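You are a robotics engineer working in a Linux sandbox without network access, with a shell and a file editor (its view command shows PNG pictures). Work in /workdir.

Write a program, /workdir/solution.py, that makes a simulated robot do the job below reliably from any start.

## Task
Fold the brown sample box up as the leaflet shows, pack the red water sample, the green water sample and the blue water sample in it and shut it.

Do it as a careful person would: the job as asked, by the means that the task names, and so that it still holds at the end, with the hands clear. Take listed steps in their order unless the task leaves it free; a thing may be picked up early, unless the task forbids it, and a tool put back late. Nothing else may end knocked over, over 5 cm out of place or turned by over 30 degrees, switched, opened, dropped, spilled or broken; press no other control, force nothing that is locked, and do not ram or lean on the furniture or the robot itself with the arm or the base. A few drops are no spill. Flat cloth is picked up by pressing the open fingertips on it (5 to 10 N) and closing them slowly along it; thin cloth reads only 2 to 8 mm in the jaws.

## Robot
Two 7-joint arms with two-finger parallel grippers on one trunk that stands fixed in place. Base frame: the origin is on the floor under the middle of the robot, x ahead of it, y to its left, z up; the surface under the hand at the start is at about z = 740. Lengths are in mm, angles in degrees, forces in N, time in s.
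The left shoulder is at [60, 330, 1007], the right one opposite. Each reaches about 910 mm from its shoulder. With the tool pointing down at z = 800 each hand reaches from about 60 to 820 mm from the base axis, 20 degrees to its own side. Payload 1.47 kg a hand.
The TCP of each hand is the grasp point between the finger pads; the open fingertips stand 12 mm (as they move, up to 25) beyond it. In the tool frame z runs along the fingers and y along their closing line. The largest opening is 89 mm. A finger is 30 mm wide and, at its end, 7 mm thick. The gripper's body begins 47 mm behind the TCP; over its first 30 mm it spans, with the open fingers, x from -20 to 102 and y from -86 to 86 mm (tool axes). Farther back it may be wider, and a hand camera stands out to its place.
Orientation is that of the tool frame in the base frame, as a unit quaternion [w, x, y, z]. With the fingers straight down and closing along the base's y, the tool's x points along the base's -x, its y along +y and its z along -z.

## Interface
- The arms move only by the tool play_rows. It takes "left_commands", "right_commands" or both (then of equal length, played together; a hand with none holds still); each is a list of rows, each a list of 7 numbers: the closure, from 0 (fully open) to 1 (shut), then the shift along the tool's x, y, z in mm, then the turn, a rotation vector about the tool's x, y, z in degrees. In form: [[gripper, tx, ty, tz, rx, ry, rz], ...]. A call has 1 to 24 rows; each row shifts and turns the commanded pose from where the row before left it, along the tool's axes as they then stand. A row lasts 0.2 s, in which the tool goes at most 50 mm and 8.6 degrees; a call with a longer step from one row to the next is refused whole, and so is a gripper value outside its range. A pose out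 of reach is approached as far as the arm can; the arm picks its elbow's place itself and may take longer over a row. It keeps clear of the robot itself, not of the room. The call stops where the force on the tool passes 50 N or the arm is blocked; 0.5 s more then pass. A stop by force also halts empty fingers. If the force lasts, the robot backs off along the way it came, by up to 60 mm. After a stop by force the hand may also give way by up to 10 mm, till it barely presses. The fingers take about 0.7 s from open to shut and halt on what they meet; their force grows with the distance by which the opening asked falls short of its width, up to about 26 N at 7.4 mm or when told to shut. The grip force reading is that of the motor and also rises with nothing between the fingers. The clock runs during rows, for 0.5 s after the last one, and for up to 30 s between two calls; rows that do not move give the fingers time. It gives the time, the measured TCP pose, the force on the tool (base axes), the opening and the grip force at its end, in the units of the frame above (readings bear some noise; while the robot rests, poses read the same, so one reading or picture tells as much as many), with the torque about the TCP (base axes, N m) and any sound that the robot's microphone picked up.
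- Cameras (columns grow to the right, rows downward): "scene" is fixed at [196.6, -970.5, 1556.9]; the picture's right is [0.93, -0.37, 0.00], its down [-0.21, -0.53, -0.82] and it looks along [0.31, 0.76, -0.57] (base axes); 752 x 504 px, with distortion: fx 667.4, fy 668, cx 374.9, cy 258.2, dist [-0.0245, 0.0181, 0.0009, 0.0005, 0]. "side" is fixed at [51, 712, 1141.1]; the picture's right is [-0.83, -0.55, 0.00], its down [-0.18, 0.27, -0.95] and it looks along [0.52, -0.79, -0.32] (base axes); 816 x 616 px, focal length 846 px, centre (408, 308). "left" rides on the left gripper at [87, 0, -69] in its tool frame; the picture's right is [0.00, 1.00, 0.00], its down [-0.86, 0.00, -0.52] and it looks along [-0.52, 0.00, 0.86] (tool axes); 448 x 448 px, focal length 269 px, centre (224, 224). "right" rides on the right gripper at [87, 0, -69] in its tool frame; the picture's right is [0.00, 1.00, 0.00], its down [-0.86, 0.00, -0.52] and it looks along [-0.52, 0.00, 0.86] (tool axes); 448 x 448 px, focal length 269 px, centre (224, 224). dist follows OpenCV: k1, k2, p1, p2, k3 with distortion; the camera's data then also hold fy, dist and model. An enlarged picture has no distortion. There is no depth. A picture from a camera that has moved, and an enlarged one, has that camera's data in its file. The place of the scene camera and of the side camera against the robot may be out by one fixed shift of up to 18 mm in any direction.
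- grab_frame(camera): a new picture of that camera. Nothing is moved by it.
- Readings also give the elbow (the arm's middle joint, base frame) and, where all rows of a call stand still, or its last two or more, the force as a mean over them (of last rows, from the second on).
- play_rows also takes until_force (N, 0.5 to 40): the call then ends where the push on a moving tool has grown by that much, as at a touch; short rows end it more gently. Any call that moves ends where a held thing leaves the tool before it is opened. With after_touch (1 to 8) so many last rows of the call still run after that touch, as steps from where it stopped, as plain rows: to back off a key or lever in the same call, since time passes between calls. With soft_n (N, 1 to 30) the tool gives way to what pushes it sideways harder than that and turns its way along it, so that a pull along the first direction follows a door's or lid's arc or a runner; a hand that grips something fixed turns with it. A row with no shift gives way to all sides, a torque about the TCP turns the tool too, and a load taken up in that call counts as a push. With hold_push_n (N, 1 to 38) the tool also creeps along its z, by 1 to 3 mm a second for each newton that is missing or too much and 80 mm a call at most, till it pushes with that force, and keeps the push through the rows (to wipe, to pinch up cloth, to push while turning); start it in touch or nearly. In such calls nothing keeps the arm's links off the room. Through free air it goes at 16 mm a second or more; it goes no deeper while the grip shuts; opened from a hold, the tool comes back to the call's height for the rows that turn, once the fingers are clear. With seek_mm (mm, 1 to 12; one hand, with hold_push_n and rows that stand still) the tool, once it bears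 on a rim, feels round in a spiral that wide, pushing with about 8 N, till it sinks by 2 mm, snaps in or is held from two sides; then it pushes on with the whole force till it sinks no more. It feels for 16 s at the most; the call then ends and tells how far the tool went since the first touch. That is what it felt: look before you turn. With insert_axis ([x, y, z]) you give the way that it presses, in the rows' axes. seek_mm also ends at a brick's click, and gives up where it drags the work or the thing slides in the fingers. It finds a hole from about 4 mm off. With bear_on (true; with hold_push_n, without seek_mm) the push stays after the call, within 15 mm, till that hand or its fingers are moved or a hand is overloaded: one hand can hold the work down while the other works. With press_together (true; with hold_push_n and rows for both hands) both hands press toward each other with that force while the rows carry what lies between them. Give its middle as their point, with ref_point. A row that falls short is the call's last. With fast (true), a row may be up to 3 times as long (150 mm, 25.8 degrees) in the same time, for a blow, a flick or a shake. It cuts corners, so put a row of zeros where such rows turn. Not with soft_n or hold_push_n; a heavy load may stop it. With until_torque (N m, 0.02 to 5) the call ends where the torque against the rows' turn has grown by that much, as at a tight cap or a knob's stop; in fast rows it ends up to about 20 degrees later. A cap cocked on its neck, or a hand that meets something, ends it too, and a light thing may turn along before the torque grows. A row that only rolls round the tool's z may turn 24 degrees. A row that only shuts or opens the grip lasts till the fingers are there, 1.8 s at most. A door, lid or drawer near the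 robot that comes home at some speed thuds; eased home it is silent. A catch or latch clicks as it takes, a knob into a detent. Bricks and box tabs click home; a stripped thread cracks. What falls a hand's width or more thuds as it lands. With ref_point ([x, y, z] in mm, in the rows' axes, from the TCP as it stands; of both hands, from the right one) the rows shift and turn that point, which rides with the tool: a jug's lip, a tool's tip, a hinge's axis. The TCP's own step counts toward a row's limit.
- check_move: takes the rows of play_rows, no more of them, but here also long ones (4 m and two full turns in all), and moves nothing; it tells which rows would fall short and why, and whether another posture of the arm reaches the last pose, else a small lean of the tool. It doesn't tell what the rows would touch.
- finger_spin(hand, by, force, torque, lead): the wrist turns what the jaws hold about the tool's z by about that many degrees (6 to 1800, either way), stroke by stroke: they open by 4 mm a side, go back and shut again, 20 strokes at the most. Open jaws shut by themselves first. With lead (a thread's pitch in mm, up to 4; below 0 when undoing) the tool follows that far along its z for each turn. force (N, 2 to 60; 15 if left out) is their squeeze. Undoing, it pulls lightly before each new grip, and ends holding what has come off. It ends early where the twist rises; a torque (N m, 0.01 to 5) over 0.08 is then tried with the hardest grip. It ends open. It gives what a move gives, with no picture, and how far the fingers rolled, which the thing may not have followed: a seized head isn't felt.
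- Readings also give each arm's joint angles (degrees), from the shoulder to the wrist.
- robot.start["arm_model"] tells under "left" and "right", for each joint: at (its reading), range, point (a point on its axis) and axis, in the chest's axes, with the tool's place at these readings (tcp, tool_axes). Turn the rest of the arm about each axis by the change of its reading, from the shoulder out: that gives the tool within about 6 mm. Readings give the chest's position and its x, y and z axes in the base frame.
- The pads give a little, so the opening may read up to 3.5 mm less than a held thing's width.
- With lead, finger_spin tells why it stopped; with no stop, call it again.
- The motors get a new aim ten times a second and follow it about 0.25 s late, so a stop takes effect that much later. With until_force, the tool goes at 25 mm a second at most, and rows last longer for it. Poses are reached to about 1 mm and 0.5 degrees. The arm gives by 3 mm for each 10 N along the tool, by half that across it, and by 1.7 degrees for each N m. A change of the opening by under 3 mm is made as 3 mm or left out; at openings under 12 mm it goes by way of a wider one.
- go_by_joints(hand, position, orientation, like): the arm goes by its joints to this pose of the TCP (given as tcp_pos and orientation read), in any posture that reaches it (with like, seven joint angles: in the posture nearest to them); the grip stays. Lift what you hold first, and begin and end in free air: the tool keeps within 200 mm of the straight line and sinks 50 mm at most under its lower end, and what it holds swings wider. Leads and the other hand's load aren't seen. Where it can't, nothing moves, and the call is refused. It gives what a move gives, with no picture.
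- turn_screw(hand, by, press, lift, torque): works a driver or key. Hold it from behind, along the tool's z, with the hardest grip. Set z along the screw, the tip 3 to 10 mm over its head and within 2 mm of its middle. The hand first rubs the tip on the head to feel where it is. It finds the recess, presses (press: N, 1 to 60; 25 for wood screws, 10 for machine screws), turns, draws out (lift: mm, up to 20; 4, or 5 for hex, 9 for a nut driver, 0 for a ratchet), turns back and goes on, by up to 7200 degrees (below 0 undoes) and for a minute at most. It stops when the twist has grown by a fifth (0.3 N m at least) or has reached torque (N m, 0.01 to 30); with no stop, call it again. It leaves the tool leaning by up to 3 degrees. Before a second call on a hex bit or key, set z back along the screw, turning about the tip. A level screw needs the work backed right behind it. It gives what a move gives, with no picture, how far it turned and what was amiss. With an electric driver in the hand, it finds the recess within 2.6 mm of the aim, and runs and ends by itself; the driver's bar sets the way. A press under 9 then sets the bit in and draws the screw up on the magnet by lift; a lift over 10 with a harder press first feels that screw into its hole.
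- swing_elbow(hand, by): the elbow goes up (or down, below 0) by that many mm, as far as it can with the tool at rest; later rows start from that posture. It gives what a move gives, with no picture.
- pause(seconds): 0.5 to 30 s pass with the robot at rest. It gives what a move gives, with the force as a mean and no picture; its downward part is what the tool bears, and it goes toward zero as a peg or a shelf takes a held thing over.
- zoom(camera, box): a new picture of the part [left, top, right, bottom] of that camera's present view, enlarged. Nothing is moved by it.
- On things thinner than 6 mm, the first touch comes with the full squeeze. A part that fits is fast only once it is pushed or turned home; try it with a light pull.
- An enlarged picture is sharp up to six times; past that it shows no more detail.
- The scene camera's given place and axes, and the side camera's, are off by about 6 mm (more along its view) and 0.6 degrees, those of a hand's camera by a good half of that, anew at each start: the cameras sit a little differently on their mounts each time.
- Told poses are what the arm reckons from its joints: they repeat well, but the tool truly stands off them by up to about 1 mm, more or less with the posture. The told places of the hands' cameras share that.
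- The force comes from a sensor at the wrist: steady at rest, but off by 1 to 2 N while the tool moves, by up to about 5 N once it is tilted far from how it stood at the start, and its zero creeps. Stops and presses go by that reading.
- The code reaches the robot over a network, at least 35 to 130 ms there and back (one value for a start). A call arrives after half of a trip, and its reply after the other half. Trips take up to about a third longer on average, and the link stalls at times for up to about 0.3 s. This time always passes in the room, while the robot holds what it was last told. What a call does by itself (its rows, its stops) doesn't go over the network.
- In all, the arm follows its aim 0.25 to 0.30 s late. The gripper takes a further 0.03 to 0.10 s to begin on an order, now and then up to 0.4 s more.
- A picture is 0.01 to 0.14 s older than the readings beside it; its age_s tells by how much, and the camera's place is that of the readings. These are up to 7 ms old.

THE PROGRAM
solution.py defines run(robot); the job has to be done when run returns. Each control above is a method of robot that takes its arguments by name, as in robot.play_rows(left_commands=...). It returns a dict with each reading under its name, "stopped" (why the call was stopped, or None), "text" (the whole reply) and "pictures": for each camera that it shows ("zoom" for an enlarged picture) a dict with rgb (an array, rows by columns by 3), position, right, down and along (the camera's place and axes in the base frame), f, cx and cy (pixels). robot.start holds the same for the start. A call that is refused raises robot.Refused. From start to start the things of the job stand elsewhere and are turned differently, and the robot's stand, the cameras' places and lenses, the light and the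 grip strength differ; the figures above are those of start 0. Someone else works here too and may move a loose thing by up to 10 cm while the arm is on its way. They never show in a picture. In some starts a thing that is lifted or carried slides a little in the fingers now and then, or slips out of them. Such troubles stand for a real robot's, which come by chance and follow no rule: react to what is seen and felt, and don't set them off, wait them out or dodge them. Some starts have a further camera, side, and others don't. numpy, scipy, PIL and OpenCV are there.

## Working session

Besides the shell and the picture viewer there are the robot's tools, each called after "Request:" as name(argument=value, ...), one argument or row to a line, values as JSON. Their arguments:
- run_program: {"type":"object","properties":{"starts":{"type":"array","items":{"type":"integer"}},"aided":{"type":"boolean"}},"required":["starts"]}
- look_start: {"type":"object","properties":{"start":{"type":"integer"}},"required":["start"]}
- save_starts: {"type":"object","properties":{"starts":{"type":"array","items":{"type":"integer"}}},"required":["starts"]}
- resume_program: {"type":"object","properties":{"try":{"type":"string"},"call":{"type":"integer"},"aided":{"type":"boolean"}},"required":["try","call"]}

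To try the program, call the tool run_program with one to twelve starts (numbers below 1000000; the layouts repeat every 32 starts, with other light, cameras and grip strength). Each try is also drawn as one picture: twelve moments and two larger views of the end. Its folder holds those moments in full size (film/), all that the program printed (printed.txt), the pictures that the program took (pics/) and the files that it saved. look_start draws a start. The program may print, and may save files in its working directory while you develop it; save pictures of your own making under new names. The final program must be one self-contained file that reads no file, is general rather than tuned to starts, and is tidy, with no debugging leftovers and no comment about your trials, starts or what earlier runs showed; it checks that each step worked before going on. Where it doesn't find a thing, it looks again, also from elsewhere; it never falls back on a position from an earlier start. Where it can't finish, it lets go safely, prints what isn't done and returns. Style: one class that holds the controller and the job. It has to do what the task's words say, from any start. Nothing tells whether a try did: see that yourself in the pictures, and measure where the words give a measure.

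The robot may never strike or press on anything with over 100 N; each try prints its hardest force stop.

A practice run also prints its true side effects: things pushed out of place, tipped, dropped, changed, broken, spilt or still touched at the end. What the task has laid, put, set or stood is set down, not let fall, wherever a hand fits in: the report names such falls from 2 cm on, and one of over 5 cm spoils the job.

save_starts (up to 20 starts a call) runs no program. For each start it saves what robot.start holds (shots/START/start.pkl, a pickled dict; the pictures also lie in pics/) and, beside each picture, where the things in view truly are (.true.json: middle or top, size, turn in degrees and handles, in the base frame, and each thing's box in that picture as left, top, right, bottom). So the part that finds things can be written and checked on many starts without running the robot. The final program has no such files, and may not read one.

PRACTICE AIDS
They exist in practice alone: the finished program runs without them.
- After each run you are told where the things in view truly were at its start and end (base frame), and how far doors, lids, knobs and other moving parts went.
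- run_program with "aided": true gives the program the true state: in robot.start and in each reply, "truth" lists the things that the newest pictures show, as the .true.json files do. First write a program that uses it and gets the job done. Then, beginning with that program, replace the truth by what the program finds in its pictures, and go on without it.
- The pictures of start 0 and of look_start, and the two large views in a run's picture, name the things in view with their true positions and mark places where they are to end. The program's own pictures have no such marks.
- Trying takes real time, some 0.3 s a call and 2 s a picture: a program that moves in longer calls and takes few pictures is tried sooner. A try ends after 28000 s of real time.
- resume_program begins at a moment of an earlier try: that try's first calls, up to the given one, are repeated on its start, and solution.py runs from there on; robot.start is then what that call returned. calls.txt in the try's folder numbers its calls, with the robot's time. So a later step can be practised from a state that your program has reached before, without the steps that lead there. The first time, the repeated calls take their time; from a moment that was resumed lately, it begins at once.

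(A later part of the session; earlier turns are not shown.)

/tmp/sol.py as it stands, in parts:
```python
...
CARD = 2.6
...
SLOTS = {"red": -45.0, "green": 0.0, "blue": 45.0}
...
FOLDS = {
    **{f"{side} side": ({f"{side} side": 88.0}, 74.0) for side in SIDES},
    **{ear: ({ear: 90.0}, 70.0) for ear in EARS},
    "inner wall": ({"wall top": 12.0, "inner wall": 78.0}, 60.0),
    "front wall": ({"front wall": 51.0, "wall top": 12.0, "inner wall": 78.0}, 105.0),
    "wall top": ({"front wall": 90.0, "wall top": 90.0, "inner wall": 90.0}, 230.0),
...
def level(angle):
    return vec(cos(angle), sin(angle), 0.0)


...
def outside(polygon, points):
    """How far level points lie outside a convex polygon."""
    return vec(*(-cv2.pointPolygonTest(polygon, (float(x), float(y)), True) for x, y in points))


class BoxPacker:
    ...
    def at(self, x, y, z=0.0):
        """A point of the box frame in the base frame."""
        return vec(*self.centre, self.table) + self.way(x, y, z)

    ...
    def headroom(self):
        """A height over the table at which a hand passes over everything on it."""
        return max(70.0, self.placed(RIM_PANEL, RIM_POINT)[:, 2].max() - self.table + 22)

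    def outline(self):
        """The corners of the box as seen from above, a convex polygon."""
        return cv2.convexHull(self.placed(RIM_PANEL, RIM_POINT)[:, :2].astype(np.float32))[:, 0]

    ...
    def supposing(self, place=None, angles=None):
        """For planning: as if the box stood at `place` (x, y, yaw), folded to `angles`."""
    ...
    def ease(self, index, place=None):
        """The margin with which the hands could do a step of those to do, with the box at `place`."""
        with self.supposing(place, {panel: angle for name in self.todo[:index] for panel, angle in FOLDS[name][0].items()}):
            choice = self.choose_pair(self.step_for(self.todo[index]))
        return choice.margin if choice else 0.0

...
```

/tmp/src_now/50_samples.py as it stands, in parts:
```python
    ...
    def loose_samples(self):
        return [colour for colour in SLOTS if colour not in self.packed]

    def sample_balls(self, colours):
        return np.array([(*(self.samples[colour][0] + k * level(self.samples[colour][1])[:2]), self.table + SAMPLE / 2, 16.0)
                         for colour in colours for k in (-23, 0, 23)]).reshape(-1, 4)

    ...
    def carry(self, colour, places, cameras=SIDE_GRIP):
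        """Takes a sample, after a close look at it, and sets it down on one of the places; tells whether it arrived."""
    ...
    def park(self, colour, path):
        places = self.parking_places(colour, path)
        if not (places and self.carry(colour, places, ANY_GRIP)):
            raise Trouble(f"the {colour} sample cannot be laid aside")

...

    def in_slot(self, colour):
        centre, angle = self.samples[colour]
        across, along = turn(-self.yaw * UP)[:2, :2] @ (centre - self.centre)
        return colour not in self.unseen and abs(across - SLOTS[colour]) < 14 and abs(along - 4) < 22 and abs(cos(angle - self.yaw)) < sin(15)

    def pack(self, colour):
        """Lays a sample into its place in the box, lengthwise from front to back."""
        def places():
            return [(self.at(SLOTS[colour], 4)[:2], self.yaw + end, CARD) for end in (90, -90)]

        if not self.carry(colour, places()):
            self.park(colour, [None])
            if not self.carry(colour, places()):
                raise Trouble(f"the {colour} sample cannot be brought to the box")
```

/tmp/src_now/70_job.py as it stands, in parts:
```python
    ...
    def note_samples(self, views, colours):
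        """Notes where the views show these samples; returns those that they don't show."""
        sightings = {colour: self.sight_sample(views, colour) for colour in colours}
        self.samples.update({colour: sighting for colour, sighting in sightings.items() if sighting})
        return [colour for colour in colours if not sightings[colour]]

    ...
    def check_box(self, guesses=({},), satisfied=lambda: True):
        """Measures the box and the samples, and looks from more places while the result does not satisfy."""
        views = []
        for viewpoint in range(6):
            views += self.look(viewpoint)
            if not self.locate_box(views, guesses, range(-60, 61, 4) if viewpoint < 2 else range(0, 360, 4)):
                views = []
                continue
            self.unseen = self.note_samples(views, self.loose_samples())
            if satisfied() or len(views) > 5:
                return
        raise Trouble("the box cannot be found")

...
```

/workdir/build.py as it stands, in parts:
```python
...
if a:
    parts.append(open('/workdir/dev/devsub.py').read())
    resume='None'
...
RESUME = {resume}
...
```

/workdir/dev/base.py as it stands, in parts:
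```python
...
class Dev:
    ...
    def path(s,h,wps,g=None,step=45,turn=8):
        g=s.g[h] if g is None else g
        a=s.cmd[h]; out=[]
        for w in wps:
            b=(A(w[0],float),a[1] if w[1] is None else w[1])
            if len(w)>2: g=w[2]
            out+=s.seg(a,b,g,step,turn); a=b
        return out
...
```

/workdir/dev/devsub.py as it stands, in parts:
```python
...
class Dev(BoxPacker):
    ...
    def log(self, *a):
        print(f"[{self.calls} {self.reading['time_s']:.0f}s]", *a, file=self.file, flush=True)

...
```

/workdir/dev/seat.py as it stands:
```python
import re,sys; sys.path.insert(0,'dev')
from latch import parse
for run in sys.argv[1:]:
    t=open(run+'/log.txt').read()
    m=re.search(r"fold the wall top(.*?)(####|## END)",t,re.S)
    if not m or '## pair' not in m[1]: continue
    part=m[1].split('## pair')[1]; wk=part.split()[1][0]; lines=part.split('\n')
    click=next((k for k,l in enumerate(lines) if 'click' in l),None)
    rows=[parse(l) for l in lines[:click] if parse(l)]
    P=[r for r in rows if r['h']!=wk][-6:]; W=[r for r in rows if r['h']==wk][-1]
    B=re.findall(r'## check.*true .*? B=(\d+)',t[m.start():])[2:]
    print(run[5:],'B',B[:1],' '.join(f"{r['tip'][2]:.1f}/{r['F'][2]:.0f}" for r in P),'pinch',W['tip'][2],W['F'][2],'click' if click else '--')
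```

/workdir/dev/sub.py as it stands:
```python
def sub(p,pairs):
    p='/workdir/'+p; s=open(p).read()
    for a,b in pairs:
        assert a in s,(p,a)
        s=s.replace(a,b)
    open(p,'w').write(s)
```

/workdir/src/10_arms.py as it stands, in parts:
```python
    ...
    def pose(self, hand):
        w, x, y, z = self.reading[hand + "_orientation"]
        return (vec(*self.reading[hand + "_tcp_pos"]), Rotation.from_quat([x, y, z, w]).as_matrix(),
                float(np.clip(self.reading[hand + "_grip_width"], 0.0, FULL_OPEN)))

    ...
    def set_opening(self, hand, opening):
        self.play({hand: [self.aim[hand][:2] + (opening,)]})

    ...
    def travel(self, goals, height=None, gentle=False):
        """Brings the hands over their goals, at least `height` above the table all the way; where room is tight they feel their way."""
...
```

Request:
run_program(
  starts=[2052,2066,2067,2068,2069,2070,2072,2073,2074,2075],
  aided=true,
)

```text
start 2052: the program ran to its end; ended at 900 s after 496 calls; force stops 0; side effects: none; picture: runs/063_start2052/film.png
truly, at the start (base frame, mm): brown sample box middle [615.0, 80.0, 741.0], turned -142.0 degrees; red water sample middle [669.0, -204.0, 754.0], turned -5.0 degrees; brown sample box inside top [616.0, 78.0, 743.0], turned -142.0 degrees; green water sample middle [430.0, 25.0, 754.0], turned -92.0 degrees; blue water sample middle [716.0, 217.0, 754.0], turned 115.0 degrees; brown sample box inner wall middle [529.0, 187.0, 741.0], turned to 0.0 degrees (shut 90.0, open 0.0); brown sample box wall top middle [544.0, 168.0, 741.0], turned to -0.0 degrees (shut 90.0, open 0.0); brown sample box front wall middle [560.0, 149.0, 741.0], turned to -0.0 degrees (shut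 90.0, open 0.0); brown sample box right front ear middle [478.0, 86.0, 741.0], turned to -0.0 degrees (shut 90.0, open 0.0); brown sample box left front ear middle [639.0, 215.0, 741.0], turned to -0.0 degrees (shut 90.0, open 0.0); brown sample box right side middle [534.0, 15.0, 741.0], turned to 0.0 degrees (shut 90.0, open 0.0); brown sample box left side middle [696.0, 144.0, 741.0], turned to 0.0 degrees (shut 90.0, open 0.0); brown sample box right back ear middle [589.0, -53.0, 741.0], turned to 0.0 degrees (shut 90.0, open 0.0); brown sample box right lid wing middle [650.0, -114.0, 741.0], turned to 0.0 degrees (shut 90.0, open 0.0); brown sample box back wall middle [670.0, 11.0, 741.0], turned to -0.0 degrees (shut 90.0, open 0.0); brown sample box left back ear middle [750.0, 75.0, 741.0], turned to 0.0 degrees (shut 90.0, open 0.0)
truly, at the end (base frame, mm): brown sample box middle [626.0, -59.0, 741.0], turned 29.0 degrees; red water sample middle [584.0, -79.0, 757.0], turned -61.0 degrees; brown sample box inside top [625.0, -58.0, 743.0], turned 29.0 degrees; green water sample middle [619.0, -57.0, 757.0], turned 122.0 degrees; blue water sample middle [663.0, -35.0, 757.0], turned 119.0 degrees
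truly, parts that move: brown sample box inner wall turns from 90 (shut) to 0 (open) degrees: 0 at the start, 0 to 146.1 on the way, 93.3 at the end; brown sample box wall top turns from 90 (shut) to 0 (open) degrees: -0 at the start, -0 to 88.5 on the way, 85.8 at the end; brown sample box front wall turns from 90 (shut) to 0 (open) degrees: -0 at the start, -0.2 to 91.9 on the way, 89.3 at the end; brown sample box right front ear turns from 90 (shut) to 0 (open) degrees: -0 at the start, -58.5 to 160.6 on the way, 89.6 at the end; brown sample box left front ear turns from 90 (shut) to 0 (open) degrees: -0 at the start, -27.9 to 159.7 on the way, 89.5 at the end; brown sample box right side turns from 90 (shut) to 0 (open) degrees: 0 at the start, 0 to 154.4 on the way, 90.3 at the end; brown sample box left side turns from 90 (shut) to 0 (open) degrees: 0 at the start, 0 to 146.4 on the way, 89.9 at the end; brown sample box right back ear turns from 90 (shut) to 0 (open) degrees: 0 at the start, -58.4 to 158.4 on the way, 89.4 at the end
The box is folded, packed and shut.

start 2066: the program ran to its end; ended at 857 s after 477 calls; force stops 0; side effects: none; picture: runs/063_start2066/film.png
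truly, at the start (base frame, mm): brown sample box middle [518.0, 33.0, 741.0], turned -120.0 degrees; red water sample middle [424.0, -94.0, 754.0], turned 17.0 degrees; brown sample box inside top [519.0, 33.0, 743.0], turned -120.0 degrees; green water sample middle [508.0, -193.0, 754.0], turned 1.0 degrees; blue water sample middle [645.0, 225.0, 754.0], turned -80.0 degrees; brown sample box left front ear middle [490.0, 168.0, 741.0], turned to -0.0 degrees (shut 90.0, open 0.0); brown sample box inner wall middle [398.0, 102.0, 741.0], turned to -0.0 degrees (shut 90.0, open 0.0); brown sample box wall top middle [419.0, 90.0, 741.0], turned to -0.0 degrees (shut 90.0, open 0.0); brown sample box right side middle [466.0, -56.0, 741.0], turned to 0.0 degrees (shut 90.0, open 0.0); brown sample box front wall middle [441.0, 77.0, 741.0], turned to -0.0 degrees (shut 90.0, open 0.0); brown sample box right back ear middle [542.0, -99.0, 741.0], turned to 0.0 degrees (shut 90.0, open 0.0); brown sample box right front ear middle [388.0, -11.0, 741.0], turned to -0.0 degrees (shut 90.0, open 0.0); brown sample box left side middle [569.0, 123.0, 741.0], turned to 0.0 degrees (shut 90.0, open 0.0); brown sample box right lid wing middle [622.0, -134.0, 741.0], turned to 0.0 degrees (shut 90.0, open 0.0); brown sample box back wall middle [594.0, -10.0, 741.0], turned to -0.0 degrees (shut 90.0, open 0.0); brown sample box lid middle [666.0, -52.0, 741.0], turned to -0.0 degrees (shut 90.0, open 0.0)
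truly, at the end (base frame, mm): brown sample box middle [576.0, 97.0, 741.0], turned 151.0 degrees; red water sample middle [615.0, 72.0, 757.0], turned -118.0 degrees; brown sample box inside top [575.0, 95.0, 743.0], turned 151.0 degrees; green water sample middle [570.0, 91.0, 757.0], turned 61.0 degrees; blue water sample middle [533.0, 114.0, 757.0], turned -118.0 degrees; brown sample box right side middle [505.0, 136.0, 763.0], turned to 90.7 degrees (shut 90.0, open 0.0); brown sample box right lid wing middle [506.0, 130.0, 765.0], turned to 90.0 degrees (shut 90.0, open 0.0); brown sample box right front ear middle [560.0, 178.0, 763.0], turned to 89.6 degrees (shut 90.0, open 0.0)
truly, parts that move: brown sample box left front ear turns from 90 (shut) to 0 (open) degrees: -0 at the start, -32.7 to 159.3 on the way, 89.5 at the end; brown sample box inner wall turns from 90 (shut) to 0 (open) degrees: -0 at the start, -0 to 146.6 on the way, 93.8 at the end; brown sample box wall top turns from 90 (shut) to 0 (open) degrees: -0 at the start, -0 to 88.1 on the way, 85.2 at the end; brown sample box right side turns from 90 (shut) to 0 (open) degrees: 0 at the start, 0 to 153.1 on the way, 90.7 at the end; brown sample box front wall turns from 90 (shut) to 0 (open) degrees: -0 at the start, -0.2 to 91.6 on the way, 89.3 at the end; brown sample box right back ear turns from 90 (shut) to 0 (open) degrees: 0 at the start, -54.2 to 158.5 on the way, 89.4 at the end; brown sample box right front ear turns from 90 (shut) to 0 (open) degrees: -0 at the start, -54.2 to 164.2 on the way, 89.6 at the end; brown sample box left side turns from 90 (shut) to 0 (open) degrees: 0 at the start, 0 to 147.7 on the way, 89.7 at the end
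The box is folded, packed and shut.

start 2067: the program ran to its end; ended at 766 s after 437 calls; force stops 0; side effects: none; picture: runs/063_start2067/film.png
truly, at the start (base frame, mm): brown sample box middle [518.0, -35.0, 741.0], turned -157.0 degrees; red water sample middle [333.0, -132.0, 754.0], turned 128.0 degrees; brown sample box inside top [518.0, -37.0, 743.0], turned -157.0 degrees; green water sample middle [437.0, -193.0, 754.0], turned 153.0 degrees; blue water sample middle [724.0, 107.0, 754.0], turned 19.0 degrees; brown sample box right lid wing middle [500.0, -232.0, 741.0], turned to 0.0 degrees (shut 90.0, open 0.0); brown sample box right back ear middle [457.0, -156.0, 741.0], turned to 0.0 degrees (shut 90.0, open 0.0); brown sample box lid middle [585.0, -193.0, 741.0], turned to -0.0 degrees (shut 90.0, open 0.0); brown sample box lid flap middle [616.0, -265.0, 741.0], turned to 0.0 degrees (shut 90.0, open 0.0); brown sample box inner wall middle [464.0, 91.0, 741.0], turned to 0.0 degrees (shut 90.0, open 0.0); brown sample box wall top middle [473.0, 69.0, 741.0], turned to -0.0 degrees (shut 90.0, open 0.0); brown sample box front wall middle [483.0, 46.0, 741.0], turned to -0.0 degrees (shut 90.0, open 0.0); brown sample box back wall middle [552.0, -116.0, 741.0], turned to -0.0 degrees (shut 90.0, open 0.0); brown sample box right side middle [423.0, -76.0, 741.0], turned to 0.0 degrees (shut 90.0, open 0.0); brown sample box right front ear middle [387.0, 7.0, 741.0], turned to -0.0 degrees (shut 90.0, open 0.0); brown sample box left front ear middle [577.0, 88.0, 741.0], turned to -0.0 degrees (shut 90.0, open 0.0)
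truly, at the end (base frame, mm): brown sample box middle [476.0, 2.0, 741.0], turned -179.0 degrees; red water sample middle [522.0, 0.0, 757.0], turned -88.0 degrees; brown sample box inside top [476.0, 0.0, 743.0], turned -179.0 degrees; green water sample middle [477.0, -4.0, 757.0], turned -89.0 degrees; blue water sample middle [430.0, -2.0, 757.0], turned -88.0 degrees; brown sample box right front ear middle [421.0, 65.0, 763.0], turned to 89.6 degrees (shut 90.0, open 0.0); brown sample box right back ear middle [420.0, -62.0, 763.0], turned to 89.4 degrees (shut 90.0, open 0.0); brown sample box wall top middle [475.0, 66.0, 785.0], turned to 84.2 degrees (shut 90.0, open 0.0)
truly, parts that move: brown sample box right lid wing turns from 90 (shut) to 0 (open) degrees: 0 at the start, 0 to 156.2 on the way, 92.2 at the end; brown sample box right back ear turns from 90 (shut) to 0 (open) degrees: 0 at the start, -56.3 to 157.5 on the way, 89.4 at the end; brown sample box lid turns from 90 (shut) to 0 (open) degrees: -0 at the start, -0.6 to 95.3 on the way, 95.3 at the end; brown sample box lid flap turns from 90 (shut) to 0 (open) degrees: 0 at the start, 0 to 106.3 on the way, 84.3 at the end; brown sample box inner wall turns from 90 (shut) to 0 (open) degrees: 0 at the start, 0 to 149.6 on the way, 94.8 at the end; brown sample box wall top turns from 90 (shut) to 0 (open) degrees: -0 at the start, -0 to 86.4 on the way, 84.2 at the end; brown sample box front wall turns from 90 (shut) to 0 (open) degrees: -0 at the start, -0.2 to 91.6 on the way, 89.3 at the end; brown sample box back wall turns from 90 (shut) to 0 (open) degrees: -0 at the start, -1.8 to 90.6 on the way, 87.2 at the end
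The box is folded, packed and shut.

start 2068: the program ran to its end; ended at 785 s after 421 calls; force stops 0; side effects: none; picture: runs/063_start2068/film.png
truly, at the start (base frame, mm): brown sample box middle [551.0, -201.0, 741.0], turned 47.0 degrees; red water sample middle [307.0, -109.0, 755.0], turned 62.0 degrees; brown sample box inside top [549.0, -199.0, 743.0], turned 47.0 degrees; green water sample middle [408.0, -286.0, 754.0], turned -34.0 degrees; blue water sample middle [751.0, -49.0, 754.0], turned 56.0 degrees; brown sample box right lid wing middle [487.0, -14.0, 742.0], turned to 0.0 degrees (shut 90.0, open 0.0); brown sample box right back ear middle [557.0, -66.0, 741.0], turned to 0.0 degrees (shut 90.0, open 0.0); brown sample box lid middle [426.0, -83.0, 742.0], turned to -0.0 degrees (shut 90.0, open 0.0); brown sample box back wall middle [486.0, -140.0, 742.0], turned to 0.0 degrees (shut 90.0, open 0.0); brown sample box left side middle [480.0, -276.0, 741.0], turned to 0.0 degrees (shut 90.0, open 0.0); brown sample box lid flap middle [368.0, -30.0, 741.0], turned to 0.0 degrees (shut 90.0, open 0.0); brown sample box right side middle [621.0, -125.0, 741.0], turned to -0.0 degrees (shut 90.0, open 0.0); brown sample box left back ear middle [416.0, -216.0, 742.0], turned to 0.0 degrees (shut 90.0, open 0.0); brown sample box left front ear middle [546.0, -337.0, 741.0], turned to 0.0 degrees (shut 90.0, open 0.0); brown sample box left lid wing middle [360.0, -149.0, 742.0], turned to 0.0 degrees (shut 90.0, open 0.0); brown sample box front wall middle [615.0, -261.0, 741.0], turned to 0.0 degrees (shut 90.0, open 0.0)
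truly, at the end (base frame, mm): brown sample box middle [491.0, -227.0, 741.0], turned 2.0 degrees; red water sample middle [445.0, -225.0, 757.0], turned 92.0 degrees; brown sample box inside top [491.0, -225.0, 743.0], turned 2.0 degrees; green water sample middle [490.0, -223.0, 757.0], turned 93.0 degrees; blue water sample middle [537.0, -220.0, 757.0], turned 92.0 degrees; brown sample box left front ear middle [439.0, -292.0, 763.0], turned to 89.6 degrees (shut 90.0, open 0.0); brown sample box wall top middle [493.0, -290.0, 784.0], turned to 91.6 degrees (shut 90.0, open 0.0); brown sample box left side middle [410.0, -229.0, 763.0], turned to 90.7 degrees (shut 90.0, open 0.0); brown sample box left lid wing middle [414.0, -224.0, 765.0], turned to 89.8 degrees (shut 90.0, open 0.0); brown sample box front wall middle [493.0, -293.0, 763.0], turned to 89.3 degrees (shut 90.0, open 0.0); brown sample box inner wall middle [493.0, -286.0, 763.0], turned to 87.5 degrees (shut 90.0, open 0.0); brown sample box lid flap middle [492.0, -282.0, 761.0], turned to 83.9 degrees (shut 90.0, open 0.0); brown sample box lid middle [491.0, -219.0, 781.0], turned to 95.5 degrees (shut 90.0, open 0.0); brown sample box left back ear middle [432.0, -165.0, 763.0], turned to 89.4 degrees (shut 90.0, open 0.0); brown sample box right front ear middle [547.0, -288.0, 763.0], turned to 89.6 degrees (shut 90.0, open 0.0); brown sample box back wall middle [489.0, -159.0, 763.0], turned to 87.3 degrees (shut 90.0, open 0.0)
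truly, parts that move: brown sample box right lid wing turns from 90 (shut) to 0 (open) degrees: 0 at the start, 0 to 159.4 on the way, 93.9 at the end; brown sample box right back ear turns from 90 (shut) to 0 (open) degrees: 0 at the start, -40.6 to 157.4 on the way, 89.4 at the end; brown sample box lid turns from 90 (shut) to 0 (open) degrees: -0 at the start, -0.5 to 95.5 on the way, 95.5 at the end; brown sample box back wall turns from 90 (shut) to 0 (open) degrees: 0 at the start, -1.5 to 90.6 on the way, 87.3 at the end; brown sample box left side turns from 90 (shut) to 0 (open) degrees: 0 at the start, 0 to 154.5 on the way, 90.7 at the end; brown sample box lid flap turns from 90 (shut) to 0 (open) degrees: 0 at the start, -0.1 to 107.3 on the way, 83.9 at the end; brown sample box right side turns from 90 (shut) to 0 (open) degrees: -0 at the start, -0 to 149.6 on the way, 90.4 at the end; brown sample box left back ear turns from 90 (shut) to 0 (open) degrees: 0 at the start, -59 to 158.6 on the way, 89.4 at the end
The box is folded, packed and shut.

start 2069: the program ran to its end; ended at 823 s after 461 calls; force stops 0; side effects: none; picture: runs/063_start2069/film.png
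truly, at the start (base frame, mm): brown sample box middle [555.0, 60.0, 741.0], turned -119.0 degrees; red water sample middle [351.0, -13.0, 754.0], turned -111.0 degrees; brown sample box inside top [557.0, 59.0, 743.0], turned -119.0 degrees; green water sample middle [589.0, -155.0, 754.0], turned -164.0 degrees; blue water sample middle [773.0, 200.0, 754.0], turned 8.0 degrees; brown sample box left front ear middle [525.0, 194.0, 741.0], turned to -0.0 degrees (shut 90.0, open 0.0); brown sample box inner wall middle [435.0, 126.0, 741.0], turned to -0.0 degrees (shut 90.0, open 0.0); brown sample box wall top middle [456.0, 114.0, 741.0], turned to -0.0 degrees (shut 90.0, open 0.0); brown sample box front wall middle [478.0, 102.0, 741.0], turned to -0.0 degrees (shut 90.0, open 0.0); brown sample box left side middle [605.0, 151.0, 741.0], turned to 0.0 degrees (shut 90.0, open 0.0); brown sample box right side middle [506.0, -31.0, 741.0], turned to 0.0 degrees (shut 90.0, open 0.0); brown sample box right front ear middle [427.0, 13.0, 741.0], turned to -0.0 degrees (shut 90.0, open 0.0); brown sample box right back ear middle [583.0, -72.0, 741.0], turned to 0.0 degrees (shut 90.0, open 0.0); brown sample box right lid wing middle [664.0, -105.0, 741.0], turned to 0.0 degrees (shut 90.0, open 0.0); brown sample box left back ear middle [682.0, 108.0, 741.0], turned to 0.0 degrees (shut 90.0, open 0.0); brown sample box back wall middle [633.0, 18.0, 741.0], turned to -0.0 degrees (shut 90.0, open 0.0)
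truly, at the end (base frame, mm): brown sample box middle [580.0, 99.0, 741.0], turned 150.0 degrees; red water sample middle [618.0, 72.0, 757.0], turned -119.0 degrees; brown sample box inside top [579.0, 97.0, 743.0], turned 150.0 degrees; green water sample middle [574.0, 93.0, 757.0], turned -120.0 degrees; blue water sample middle [537.0, 115.0, 757.0], turned -120.0 degrees; brown sample box right side middle [509.0, 139.0, 763.0], turned to 90.4 degrees (shut 90.0, open 0.0); brown sample box right lid wing middle [510.0, 132.0, 766.0], turned to 90.8 degrees (shut 90.0, open 0.0); brown sample box right front ear middle [564.0, 181.0, 763.0], turned to 89.6 degrees (shut 90.0, open 0.0)
truly, parts that move: brown sample box left front ear turns from 90 (shut) to 0 (open) degrees: -0 at the start, -28 to 161.4 on the way, 89.5 at the end; brown sample box inner wall turns from 90 (shut) to 0 (open) degrees: -0 at the start, -0 to 145.6 on the way, 92.6 at the end; brown sample box wall top turns from 90 (shut) to 0 (open) degrees: -0 at the start, -0 to 88.8 on the way, 86.4 at the end; brown sample box front wall turns from 90 (shut) to 0 (open) degrees: -0 at the start, -0.1 to 91.1 on the way, 89.3 at the end; brown sample box left side turns from 90 (shut) to 0 (open) degrees: 0 at the start, 0 to 146.6 on the way, 89.6 at the end; brown sample box right side turns from 90 (shut) to 0 (open) degrees: 0 at the start, 0 to 154.5 on the way, 90.4 at the end; brown sample box right front ear turns from 90 (shut) to 0 (open) degrees: -0 at the start, -58.9 to 159.9 on the way, 89.6 at the end; brown sample box right back ear turns from 90 (shut) to 0 (open) degrees: 0 at the start, -58.9 to 159.2 on the way, 89.4 at the end
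The box is folded, packed and shut.

start 2070: the program ran to its end; ended at 813 s after 445 calls; force stops 0; side effects: none; picture: runs/063_start2070/film.png
truly, at the start (base frame, mm): brown sample box middle [468.0, -4.0, 741.0], turned -128.0 degrees; red water sample middle [376.0, -162.0, 754.0], turned 142.0 degrees; brown sample box inside top [469.0, -5.0, 743.0], turned -128.0 degrees; green water sample middle [557.0, -276.0, 754.0], turned 45.0 degrees; blue water sample middle [634.0, 118.0, 754.0], turned -119.0 degrees; brown sample box right lid wing middle [548.0, -184.0, 741.0], turned to 0.0 degrees (shut 90.0, open 0.0); brown sample box left front ear middle [459.0, 133.0, 741.0], turned to -0.0 degrees (shut 90.0, open 0.0); brown sample box wall top middle [378.0, 65.0, 741.0], turned to -0.0 degrees (shut 90.0, open 0.0); brown sample box inner wall middle [359.0, 80.0, 741.0], turned to -0.0 degrees (shut 90.0, open 0.0); brown sample box front wall middle [398.0, 50.0, 741.0], turned to -0.0 degrees (shut 90.0, open 0.0); brown sample box right back ear middle [474.0, -139.0, 741.0], turned to 0.0 degrees (shut 90.0, open 0.0); brown sample box left side middle [531.0, 78.0, 741.0], turned to 0.0 degrees (shut 90.0, open 0.0); brown sample box lid flap middle [665.0, -157.0, 741.0], turned to 0.0 degrees (shut 90.0, open 0.0); brown sample box lid middle [603.0, -109.0, 741.0], turned to -0.0 degrees (shut 90.0, open 0.0); brown sample box left back ear middle [600.0, 24.0, 741.0], turned to 0.0 degrees (shut 90.0, open 0.0); brown sample box right front ear middle [333.0, -30.0, 741.0], turned to -0.0 degrees (shut 90.0, open 0.0)
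truly, at the end (base frame, mm): brown sample box middle [475.0, 1.0, 741.0], turned -179.0 degrees; red water sample middle [525.0, -2.0, 757.0], turned -87.0 degrees; brown sample box inside top [475.0, 0.0, 743.0], turned -179.0 degrees; green water sample middle [478.0, -2.0, 757.0], turned -88.0 degrees; blue water sample middle [432.0, -4.0, 757.0], turned -89.0 degrees; brown sample box right front ear middle [421.0, 64.0, 763.0], turned to 89.6 degrees (shut 90.0, open 0.0); brown sample box right back ear middle [419.0, -63.0, 763.0], turned to 89.4 degrees (shut 90.0, open 0.0); brown sample box wall top middle [475.0, 65.0, 784.0], turned to 91.1 degrees (shut 90.0, open 0.0)
truly, parts that move: brown sample box right lid wing turns from 90 (shut) to 0 (open) degrees: 0 at the start, 0 to 159.4 on the way, 94 at the end; brown sample box left front ear turns from 90 (shut) to 0 (open) degrees: -0 at the start, -49.4 to 161.1 on the way, 89.6 at the end; brown sample box wall top turns from 90 (shut) to 0 (open) degrees: -0 at the start, -0 to 95.2 on the way, 91.1 at the end; brown sample box inner wall turns from 90 (shut) to 0 (open) degrees: -0 at the start, -0 to 150.7 on the way, 88.5 at the end; brown sample box front wall turns from 90 (shut) to 0 (open) degrees: -0 at the start, -0.2 to 91.8 on the way, 89.3 at the end; brown sample box right back ear turns from 90 (shut) to 0 (open) degrees: 0 at the start, -51.2 to 157.3 on the way, 89.4 at the end; brown sample box left side turns from 90 (shut) to 0 (open) degrees: 0 at the start, 0 to 151.8 on the way, 90.7 at the end; brown sample box lid flap turns from 90 (shut) to 0 (open) degrees: 0 at the start, 0 to 104.4 on the way, 83.2 at the end
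The box is folded, packed and shut.

start 2072: the program ran to its end; ended at 851 s after 449 calls; force stops 0; side effects: none; picture: runs/063_start2072/film.png
truly, at the start (base frame, mm): brown sample box middle [513.0, -16.0, 741.0], turned -146.0 degrees; red water sample middle [335.0, -54.0, 754.0], turned -150.0 degrees; brown sample box inside top [514.0, -18.0, 743.0], turned -146.0 degrees; green water sample middle [458.0, -191.0, 754.0], turned -45.0 degrees; blue water sample middle [795.0, 46.0, 754.0], turned -43.0 degrees; brown sample box right lid wing middle [534.0, -212.0, 741.0], turned to 0.0 degrees (shut 90.0, open 0.0); brown sample box right back ear middle [477.0, -146.0, 741.0], turned to 0.0 degrees (shut 90.0, open 0.0); brown sample box inner wall middle [436.0, 98.0, 741.0], turned to 0.0 degrees (shut 90.0, open 0.0); brown sample box lid middle [609.0, -158.0, 741.0], turned to -0.0 degrees (shut 90.0, open 0.0); brown sample box wall top middle [449.0, 77.0, 741.0], turned to -0.0 degrees (shut 90.0, open 0.0); brown sample box lid flap middle [654.0, -223.0, 741.0], turned to 0.0 degrees (shut 90.0, open 0.0); brown sample box right side middle [428.0, -74.0, 741.0], turned to 0.0 degrees (shut 90.0, open 0.0); brown sample box front wall middle [463.0, 57.0, 741.0], turned to -0.0 degrees (shut 90.0, open 0.0); brown sample box left front ear middle [547.0, 116.0, 741.0], turned to -0.0 degrees (shut 90.0, open 0.0); brown sample box back wall middle [563.0, -89.0, 741.0], turned to -0.0 degrees (shut 90.0, open 0.0); brown sample box right front ear middle [377.0, 1.0, 741.0], turned to -0.0 degrees (shut 90.0, open 0.0)
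truly, at the end (base frame, mm): brown sample box middle [582.0, 100.0, 741.0], turned 150.0 degrees; red water sample middle [623.0, 72.0, 757.0], turned -119.0 degrees; brown sample box inside top [581.0, 99.0, 743.0], turned 150.0 degrees; green water sample middle [580.0, 96.0, 757.0], turned -121.0 degrees; blue water sample middle [543.0, 121.0, 757.0], turned -120.0 degrees; brown sample box right side middle [512.0, 140.0, 763.0], turned to 90.4 degrees (shut 90.0, open 0.0); brown sample box right lid wing middle [513.0, 134.0, 766.0], turned to 89.8 degrees (shut 90.0, open 0.0); brown sample box right front ear middle [567.0, 182.0, 763.0], turned to 89.6 degrees (shut 90.0, open 0.0)
truly, parts that move: brown sample box right lid wing turns from 90 (shut) to 0 (open) degrees: 0 at the start, 0 to 159.5 on the way, 89.8 at the end; brown sample box right back ear turns from 90 (shut) to 0 (open) degrees: 0 at the start, -54.9 to 157.4 on the way, 89.4 at the end; brown sample box inner wall turns from 90 (shut) to 0 (open) degrees: 0 at the start, 0 to 147.8 on the way, 94.1 at the end; brown sample box lid turns from 90 (shut) to 0 (open) degrees: -0 at the start, -0.2 to 95.3 on the way, 95.3 at the end; brown sample box wall top turns from 90 (shut) to 0 (open) degrees: -0 at the start, -0 to 88 on the way, 84.9 at the end; brown sample box lid flap turns from 90 (shut) to 0 (open) degrees: 0 at the start, -0.1 to 106.6 on the way, 84.2 at the end; brown sample box right side turns from 90 (shut) to 0 (open) degrees: 0 at the start, 0 to 153.3 on the way, 90.4 at the end; brown sample box front wall turns from 90 (shut) to 0 (open) degrees: -0 at the start, -0.2 to 90.7 on the way, 89.3 at the end
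The box is folded, packed and shut.

start 2073: the program ran to its end; ended at 792 s after 438 calls; force stops 0; side effects: none; picture: runs/063_start2073/film.png
truly, at the start (base frame, mm): brown sample box middle [545.0, -18.0, 741.0], turned -104.0 degrees; red water sample middle [283.0, -87.0, 754.0], turned -60.0 degrees; brown sample box inside top [547.0, -18.0, 743.0], turned -104.0 degrees; green water sample middle [395.0, -178.0, 754.0], turned 11.0 degrees; blue water sample middle [540.0, 177.0, 754.0], turned 36.0 degrees; brown sample box left front ear middle [483.0, 104.0, 741.0], turned to -0.0 degrees (shut 90.0, open 0.0); brown sample box inner wall middle [412.0, 16.0, 741.0], turned to 0.0 degrees (shut 90.0, open 0.0); brown sample box wall top middle [435.0, 10.0, 741.0], turned to -0.0 degrees (shut 90.0, open 0.0); brown sample box front wall middle [460.0, 4.0, 741.0], turned to -0.0 degrees (shut 90.0, open 0.0); brown sample box left side middle [570.0, 82.0, 741.0], turned to 0.0 degrees (shut 90.0, open 0.0); brown sample box left back ear middle [655.0, 60.0, 741.0], turned to 0.0 degrees (shut 90.0, open 0.0); brown sample box right front ear middle [432.0, -96.0, 741.0], turned to -0.0 degrees (shut 90.0, open 0.0); brown sample box back wall middle [631.0, -40.0, 741.0], turned to -0.0 degrees (shut 90.0, open 0.0); brown sample box right side middle [520.0, -118.0, 741.0], turned to 0.0 degrees (shut 90.0, open 0.0); brown sample box right back ear middle [605.0, -139.0, 741.0], turned to 0.0 degrees (shut 90.0, open 0.0); brown sample box left lid wing middle [737.0, 30.0, 741.0], turned to 0.0 degrees (shut 90.0, open 0.0)
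truly, at the end (base frame, mm): brown sample box middle [486.0, 5.0, 741.0], turned 180.0 degrees; red water sample middle [535.0, 1.0, 757.0], turned -89.0 degrees; brown sample box inside top [486.0, 4.0, 743.0], turned 180.0 degrees; green water sample middle [487.0, 1.0, 757.0], turned -91.0 degrees; blue water sample middle [440.0, 2.0, 757.0], turned -90.0 degrees; brown sample box right front ear middle [432.0, 69.0, 763.0], turned to 89.6 degrees (shut 90.0, open 0.0); brown sample box wall top middle [486.0, 69.0, 784.0], turned to 91.5 degrees (shut 90.0, open 0.0); brown sample box right back ear middle [429.0, -58.0, 763.0], turned to 89.4 degrees (shut 90.0, open 0.0)
truly, parts that move: brown sample box left front ear turns from 90 (shut) to 0 (open) degrees: -0 at the start, -42.5 to 160.2 on the way, 89.6 at the end; brown sample box inner wall turns from 90 (shut) to 0 (open) degrees: 0 at the start, 0 to 149.1 on the way, 87.7 at the end; brown sample box wall top turns from 90 (shut) to 0 (open) degrees: -0 at the start, -0 to 95.1 on the way, 91.5 at the end; brown sample box front wall turns from 90 (shut) to 0 (open) degrees: -0 at the start, -0.1 to 91.5 on the way, 89.3 at the end; brown sample box left side turns from 90 (shut) to 0 (open) degrees: 0 at the start, 0 to 150 on the way, 90.6 at the end; brown sample box left back ear turns from 90 (shut) to 0 (open) degrees: 0 at the start, -42.4 to 158.3 on the way, 89.4 at the end; brown sample box right front ear turns from 90 (shut) to 0 (open) degrees: -0 at the start, -57.9 to 162.3 on the way, 89.6 at the end; brown sample box back wall turns from 90 (shut) to 0 (open) degrees: -0 at the start, -0.9 to 90.6 on the way, 87.2 at the end
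The box is folded, packed and shut.

start 2074: the program ran to its end; ended at 864 s after 464 calls; force stops 0; side effects: none; picture: runs/063_start2074/film.png
truly, at the start (base frame, mm): brown sample box middle [543.0, 70.0, 741.0], turned -145.0 degrees; red water sample middle [409.0, -44.0, 754.0], turned 84.0 degrees; brown sample box inside top [544.0, 69.0, 743.0], turned -145.0 degrees; green water sample middle [506.0, -153.0, 754.0], turned 127.0 degrees; blue water sample middle [832.0, 134.0, 754.0], turned 27.0 degrees; brown sample box inner wall middle [465.0, 183.0, 741.0], turned to -0.0 degrees (shut 90.0, open 0.0); brown sample box wall top middle [479.0, 163.0, 741.0], turned to -0.0 degrees (shut 90.0, open 0.0); brown sample box right back ear middle [508.0, -61.0, 741.0], turned to 0.0 degrees (shut 90.0, open 0.0); brown sample box right lid wing middle [565.0, -126.0, 741.0], turned to 0.0 degrees (shut 90.0, open 0.0); brown sample box front wall middle [493.0, 143.0, 741.0], turned to -0.0 degrees (shut 90.0, open 0.0); brown sample box right front ear middle [407.0, 86.0, 741.0], turned to -0.0 degrees (shut 90.0, open 0.0); brown sample box right side middle [458.0, 11.0, 741.0], turned to 0.0 degrees (shut 90.0, open 0.0); brown sample box left front ear middle [576.0, 203.0, 741.0], turned to -0.0 degrees (shut 90.0, open 0.0); brown sample box lid middle [640.0, -71.0, 741.0], turned to -0.0 degrees (shut 90.0, open 0.0); brown sample box back wall middle [593.0, -3.0, 741.0], turned to -0.0 degrees (shut 90.0, open 0.0); brown sample box left side middle [628.0, 128.0, 741.0], turned to 0.0 degrees (shut 90.0, open 0.0)
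truly, at the end (base frame, mm): brown sample box middle [591.0, 96.0, 741.0], turned 180.0 degrees; red water sample middle [636.0, 92.0, 757.0], turned -91.0 degrees; brown sample box inside top [591.0, 94.0, 743.0], turned 180.0 degrees; green water sample middle [589.0, 91.0, 757.0], turned -92.0 degrees; blue water sample middle [545.0, 91.0, 757.0], turned -90.0 degrees; brown sample box right front ear middle [538.0, 159.0, 763.0], turned to 89.6 degrees (shut 90.0, open 0.0); brown sample box wall top middle [592.0, 159.0, 785.0], turned to 85.9 degrees (shut 90.0, open 0.0)
truly, parts that move: brown sample box inner wall turns from 90 (shut) to 0 (open) degrees: -0 at the start, -0 to 147.8 on the way, 93.2 at the end; brown sample box wall top turns from 90 (shut) to 0 (open) degrees: -0 at the start, -0 to 89.1 on the way, 85.9 at the end; brown sample box right back ear turns from 90 (shut) to 0 (open) degrees: 0 at the start, -60 to 157.7 on the way, 89.4 at the end; brown sample box right lid wing turns from 90 (shut) to 0 (open) degrees: 0 at the start, 0 to 157.7 on the way, 89.7 at the end; brown sample box front wall turns from 90 (shut) to 0 (open) degrees: -0 at the start, -0.2 to 91.5 on the way, 89.3 at the end; brown sample box right front ear turns from 90 (shut) to 0 (open) degrees: -0 at the start, -60.1 to 163.8 on the way, 89.6 at the end; brown sample box right side turns from 90 (shut) to 0 (open) degrees: 0 at the start, 0 to 154.8 on the way, 90.5 at the end; brown sample box left front ear turns from 90 (shut) to 0 (open) degrees: -0 at the start, -27.9 to 158.1 on the way, 89.5 at the end
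The box is folded, packed and shut.

start 2075: the program ran to its end; ended at 753 s after 419 calls; force stops 0; side effects: none; picture: runs/063_start2075/film.png
truly, at the start (base frame, mm): brown sample box middle [533.0, -74.0, 741.0], turned -128.0 degrees; red water sample middle [299.0, -120.0, 754.0], turned -62.0 degrees; brown sample box inside top [534.0, -75.0, 743.0], turned -128.0 degrees; green water sample middle [446.0, -248.0, 754.0], turned 153.0 degrees; blue water sample middle [672.0, 90.0, 754.0], turned 94.0 degrees; brown sample box left front ear middle [524.0, 63.0, 741.0], turned to -0.0 degrees (shut 90.0, open 0.0); brown sample box inner wall middle [423.0, 10.0, 741.0], turned to 0.0 degrees (shut 90.0, open 0.0); brown sample box wall top middle [443.0, -5.0, 741.0], turned to -0.0 degrees (shut 90.0, open 0.0); brown sample box right side middle [470.0, -156.0, 741.0], turned to 0.0 degrees (shut 90.0, open 0.0); brown sample box front wall middle [463.0, -20.0, 741.0], turned to -0.0 degrees (shut 90.0, open 0.0); brown sample box right front ear middle [398.0, -101.0, 741.0], turned to -0.0 degrees (shut 90.0, open 0.0); brown sample box right back ear middle [539.0, -209.0, 741.0], turned to 0.0 degrees (shut 90.0, open 0.0); brown sample box left side middle [595.0, 8.0, 741.0], turned to 0.0 degrees (shut 90.0, open 0.0); brown sample box right lid wing middle [614.0, -254.0, 741.0], turned to 0.0 degrees (shut 90.0, open 0.0); brown sample box back wall middle [602.0, -128.0, 741.0], turned to -0.0 degrees (shut 90.0, open 0.0); brown sample box left back ear middle [665.0, -46.0, 741.0], turned to 0.0 degrees (shut 90.0, open 0.0)
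truly, at the end (base frame, mm): brown sample box middle [489.0, 3.0, 741.0], turned -180.0 degrees; red water sample middle [538.0, -1.0, 757.0], turned -89.0 degrees; brown sample box inside top [489.0, 1.0, 743.0], turned -180.0 degrees; green water sample middle [491.0, -2.0, 757.0], turned -91.0 degrees; blue water sample middle [445.0, 0.0, 757.0], turned -90.0 degrees; brown sample box right front ear middle [435.0, 66.0, 763.0], turned to 89.6 degrees (shut 90.0, open 0.0); brown sample box right back ear middle [432.0, -61.0, 763.0], turned to 89.4 degrees (shut 90.0, open 0.0); brown sample box wall top middle [489.0, 66.0, 784.0], turned to 91.1 degrees (shut 90.0, open 0.0)
truly, parts that move: brown sample box left front ear turns from 90 (shut) to 0 (open) degrees: -0 at the start, -27.9 to 162.6 on the way, 89.5 at the end; brown sample box inner wall turns from 90 (shut) to 0 (open) degrees: 0 at the start, 0 to 149.1 on the way, 88.5 at the end; brown sample box wall top turns from 90 (shut) to 0 (open) degrees: -0 at the start, -0 to 95.1 on the way, 91.1 at the end; brown sample box right side turns from 90 (shut) to 0 (open) degrees: 0 at the start, 0 to 151.4 on the way, 90.6 at the end; brown sample box front wall turns from 90 (shut) to 0 (open) degrees: -0 at the start, -0.2 to 91.4 on the way, 89.3 at the end; brown sample box right front ear turns from 90 (shut) to 0 (open) degrees: -0 at the start, -48.2 to 161.7 on the way, 89.6 at the end; brown sample box right back ear turns from 90 (shut) to 0 (open) degrees: 0 at the start, -48.2 to 159.3 on the way, 89.4 at the end; brown sample box left side turns from 90 (shut) to 0 (open) degrees: 0 at the start, 0 to 146.4 on the way, 89.7 at the end
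The box is folded, packed and shut.
```

```bash
cd /workdir && cp -r src old/src_v9; for r in runs/063*; do echo "${r#runs/063_}: $(grep -E '## (TROUBLE|STOP|LOST|CRASH|SHORT|check[2-9])|VISION-OFF' $r/log.txt | grep -v 'held thing' | sed -E 's/^\[([0-9]+) [0-9]+s\] ## /\1 /; s/ at \[.*//' | cut -c1-60 | tr '\n' ';')"; done; python3 dev/seat.py runs/063* | sed -E "s/B \[[^]]*\]//"
```

```text
start2052: 
start2066: 
start2067: 
start2068: 
start2069: 346 check2 0.38 ;
start2070: 
start2072: 
start2073: 
start2074: 
start2075: 
063_start2052  52.6/4 51.7/7 51.3/10 50.5/25 49.5/32 48.2/35 pinch 14.1 22.0 click
063_start2066  53.3/1 52.5/3 52.2/6 51.7/9 50.6/24 48.2/32 pinch 14.9 18.9 click
063_start2067  70.2/0 61.1/0 54.1/0 54.0/6 54.0/12 51.4/32 pinch 15.8 17.4 click
063_start2068  61.2/1 54.1/2 54.0/6 53.8/9 53.1/26 51.0/33 pinch 13.9 18.5 click
063_start2069  51.7/2 51.3/4 50.9/6 50.2/9 48.9/24 46.6/30 pinch 13.9 19.4 click
063_start2070  70.4/0 61.6/-0 54.5/0 54.4/6 54.2/13 53.5/39 pinch 16.7 0.4 click
063_start2072  52.2/3 52.0/6 51.5/9 50.5/25 50.1/32 48.1/35 pinch 14.4 18.6 click
063_start2073  61.9/0 53.5/0 53.4/6 53.3/11 52.8/36 51.2/35 pinch 13.5 19.7 click
063_start2074  52.1/4 51.3/7 50.9/10 50.1/24 49.8/32 47.8/35 pinch 15.9 19.8 click
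063_start2075  60.7/2 54.3/2 54.1/8 54.0/16 53.5/33 51.4/36 pinch 15.3 19.1 click
```

```bash
cd /workdir && cat dev/moved.py | head -30; python3 dev/moved.py runs/063* 2>&1 | tail -12; cat > /tmp/e.py <<'E'
import sys; sys.path.insert(0,'/workdir/dev')
from sub import sub
sub('src/50_samples.py',[
('''    def in_slot(self, colour):
''','''    def slots(self, colour):
        """A sample's place in the box, lengthwise from front to back and either way round: (centre, heading, floor)."""
        return [(self.at(SLOTS[colour], 4)[:2], self.yaw + end, CARD) for end in (90, -90)]

    def in_slot(self, colour):
'''),
('''        """Lays a sample into its place in the box, lengthwise from front to back."""
        def places():
            return [(self.at(SLOTS[colour], 4)[:2], self.yaw + end, CARD) for end in (90, -90)]

        if not self.carry(colour, places()):
            self.park(colour, [None])
            if not self.carry(colour, places()):
''','''        """Lays a sample into the box, by way of another place if no hand can do so directly."""
        if not self.carry(colour, self.slots(colour)):
            self.park(colour, [None])
            if not self.carry(colour, self.slots(colour)):
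''')])
sub('src/70_job.py',[
('''            self.unseen = self.note_samples(views, self.loose_samples())
''','''            self.samples.update({colour: self.slots(colour)[0][:2] for colour in self.packed})
            self.unseen = self.note_samples(views, self.loose_samples())
''')])
E
python3 /tmp/e.py
cat > exp/faults.py <<'E'
class Faulty(Dev):
    def __init__(self, robot, resume=None):
        super().__init__(robot, resume)
        self.rng = np.random.default_rng(int(abs(robot.start["left_tcp_pos"][0]) * 10))
        names = list(FOLDS)
        self.moves = {names[self.rng.integers(0, 6)], names[self.rng.integers(6, 12)], names[self.rng.integers(12, 14)]}
        self.faults = dict(zip(self.rng.permutation(list(SLOTS)), ("sample", "box", "slip")))
        self.bad_tuck = self.rng.random() < 0.5
        self.slip = False
        self.log("## FAULTS", self.moves, self.faults, self.bad_tuck)

    def jolt(self):
        return self.rng.uniform(30, 100) * level(self.rng.uniform(0, 360))[:2], self.rng.uniform(-25, 25)

    def move_box(self):
        shift, swing = self.jolt()
        self.centre, self.yaw = self.centre + shift, self.yaw + swing
        self.samples.update({colour: self.slots(colour)[0][:2] for colour in self.packed})
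        self.log("## FAULT box", shift, round(swing))

    def fold(self, name):
        global TUCK
        if name in self.moves:
            self.moves.discard(name)
            for _ in range(8):
                with self.supposing():
                    self.move_box()
                    place, good = (self.centre, self.yaw), self.ease(0) > 2 and all(outside(self.outline(), self.sample_balls(self.loose_samples())[:, :2]) > 40)
                if good:
                    self.centre, self.yaw = place
                    self.log("## FAULT applied")
                    break
        elif name == "lid" and self.bad_tuck:
            self.bad_tuck, TUCK = False, -8.0
            self.log("## FAULT tuck")
        try:
            super().fold(name)
        finally:
            TUCK = 7.0

    def pack(self, colour):
        fault = self.faults.pop(colour, None)
        if fault == "box":
            self.move_box()
        if fault == "sample":
            shift, swing = self.jolt()
            self.samples[colour] = self.samples[colour][0] + shift, self.samples[colour][1] + swing
            self.log("## FAULT sample", shift, round(swing))
        self.slip = fault == "slip"
        super().pack(colour)

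    def set_down(self, hand, pose):
        if self.slip:
            self.slip = False
            share = self.rng.choice([0.0, 0.5, 1.0])
            point, axes, opening = self.aim[hand]
            self.travel({hand: pose if share == 1 else (point + share * (pose[0] - point), axes, opening)}, self.headroom() - 8, gentle=True)
            self.set_opening(hand, opening + 20)
            self.set_opening(hand, opening)
            self.log("## FAULT slip", share)
        return super().set_down(hand, pose)


def run(robot):
    Faulty(robot, RESUME).run()
E
python3 build.py dev exp/faults.py
```

```text
import sys,pickle,numpy as np,glob
for run in sys.argv[1:]:
    try: sh,st=pickle.load(open(run+'/dev.pkl','rb'))
    except Exception: continue
    last={}; out=[]
    for s in sh:
        for c in ('red','green','blue','box'):
            if c in s['fresh']:
                p=np.array(s['truth'][c]['centre'][:2])
                if c in last and np.linalg.norm(p-last[c][0])>6 and not (s['tag'].startswith('check') and c=='box') and last[c][2]!='carry '+c and c not in s['state']['packed']:
                    out.append(f"{c} {np.linalg.norm(p-last[c][0]):.0f}mm {last[c][1]}-{s['call']} {s['tag'][:14]}")
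                last[c]=p,s['call'],s['tag'] if last.get(c,(0,0,''))[2]!='carry '+c or s['tag'].startswith('check') else 'carry '+c
    if out: print(run[5:],out)
063_start2068 ['red 8mm 51-60 check ']
```

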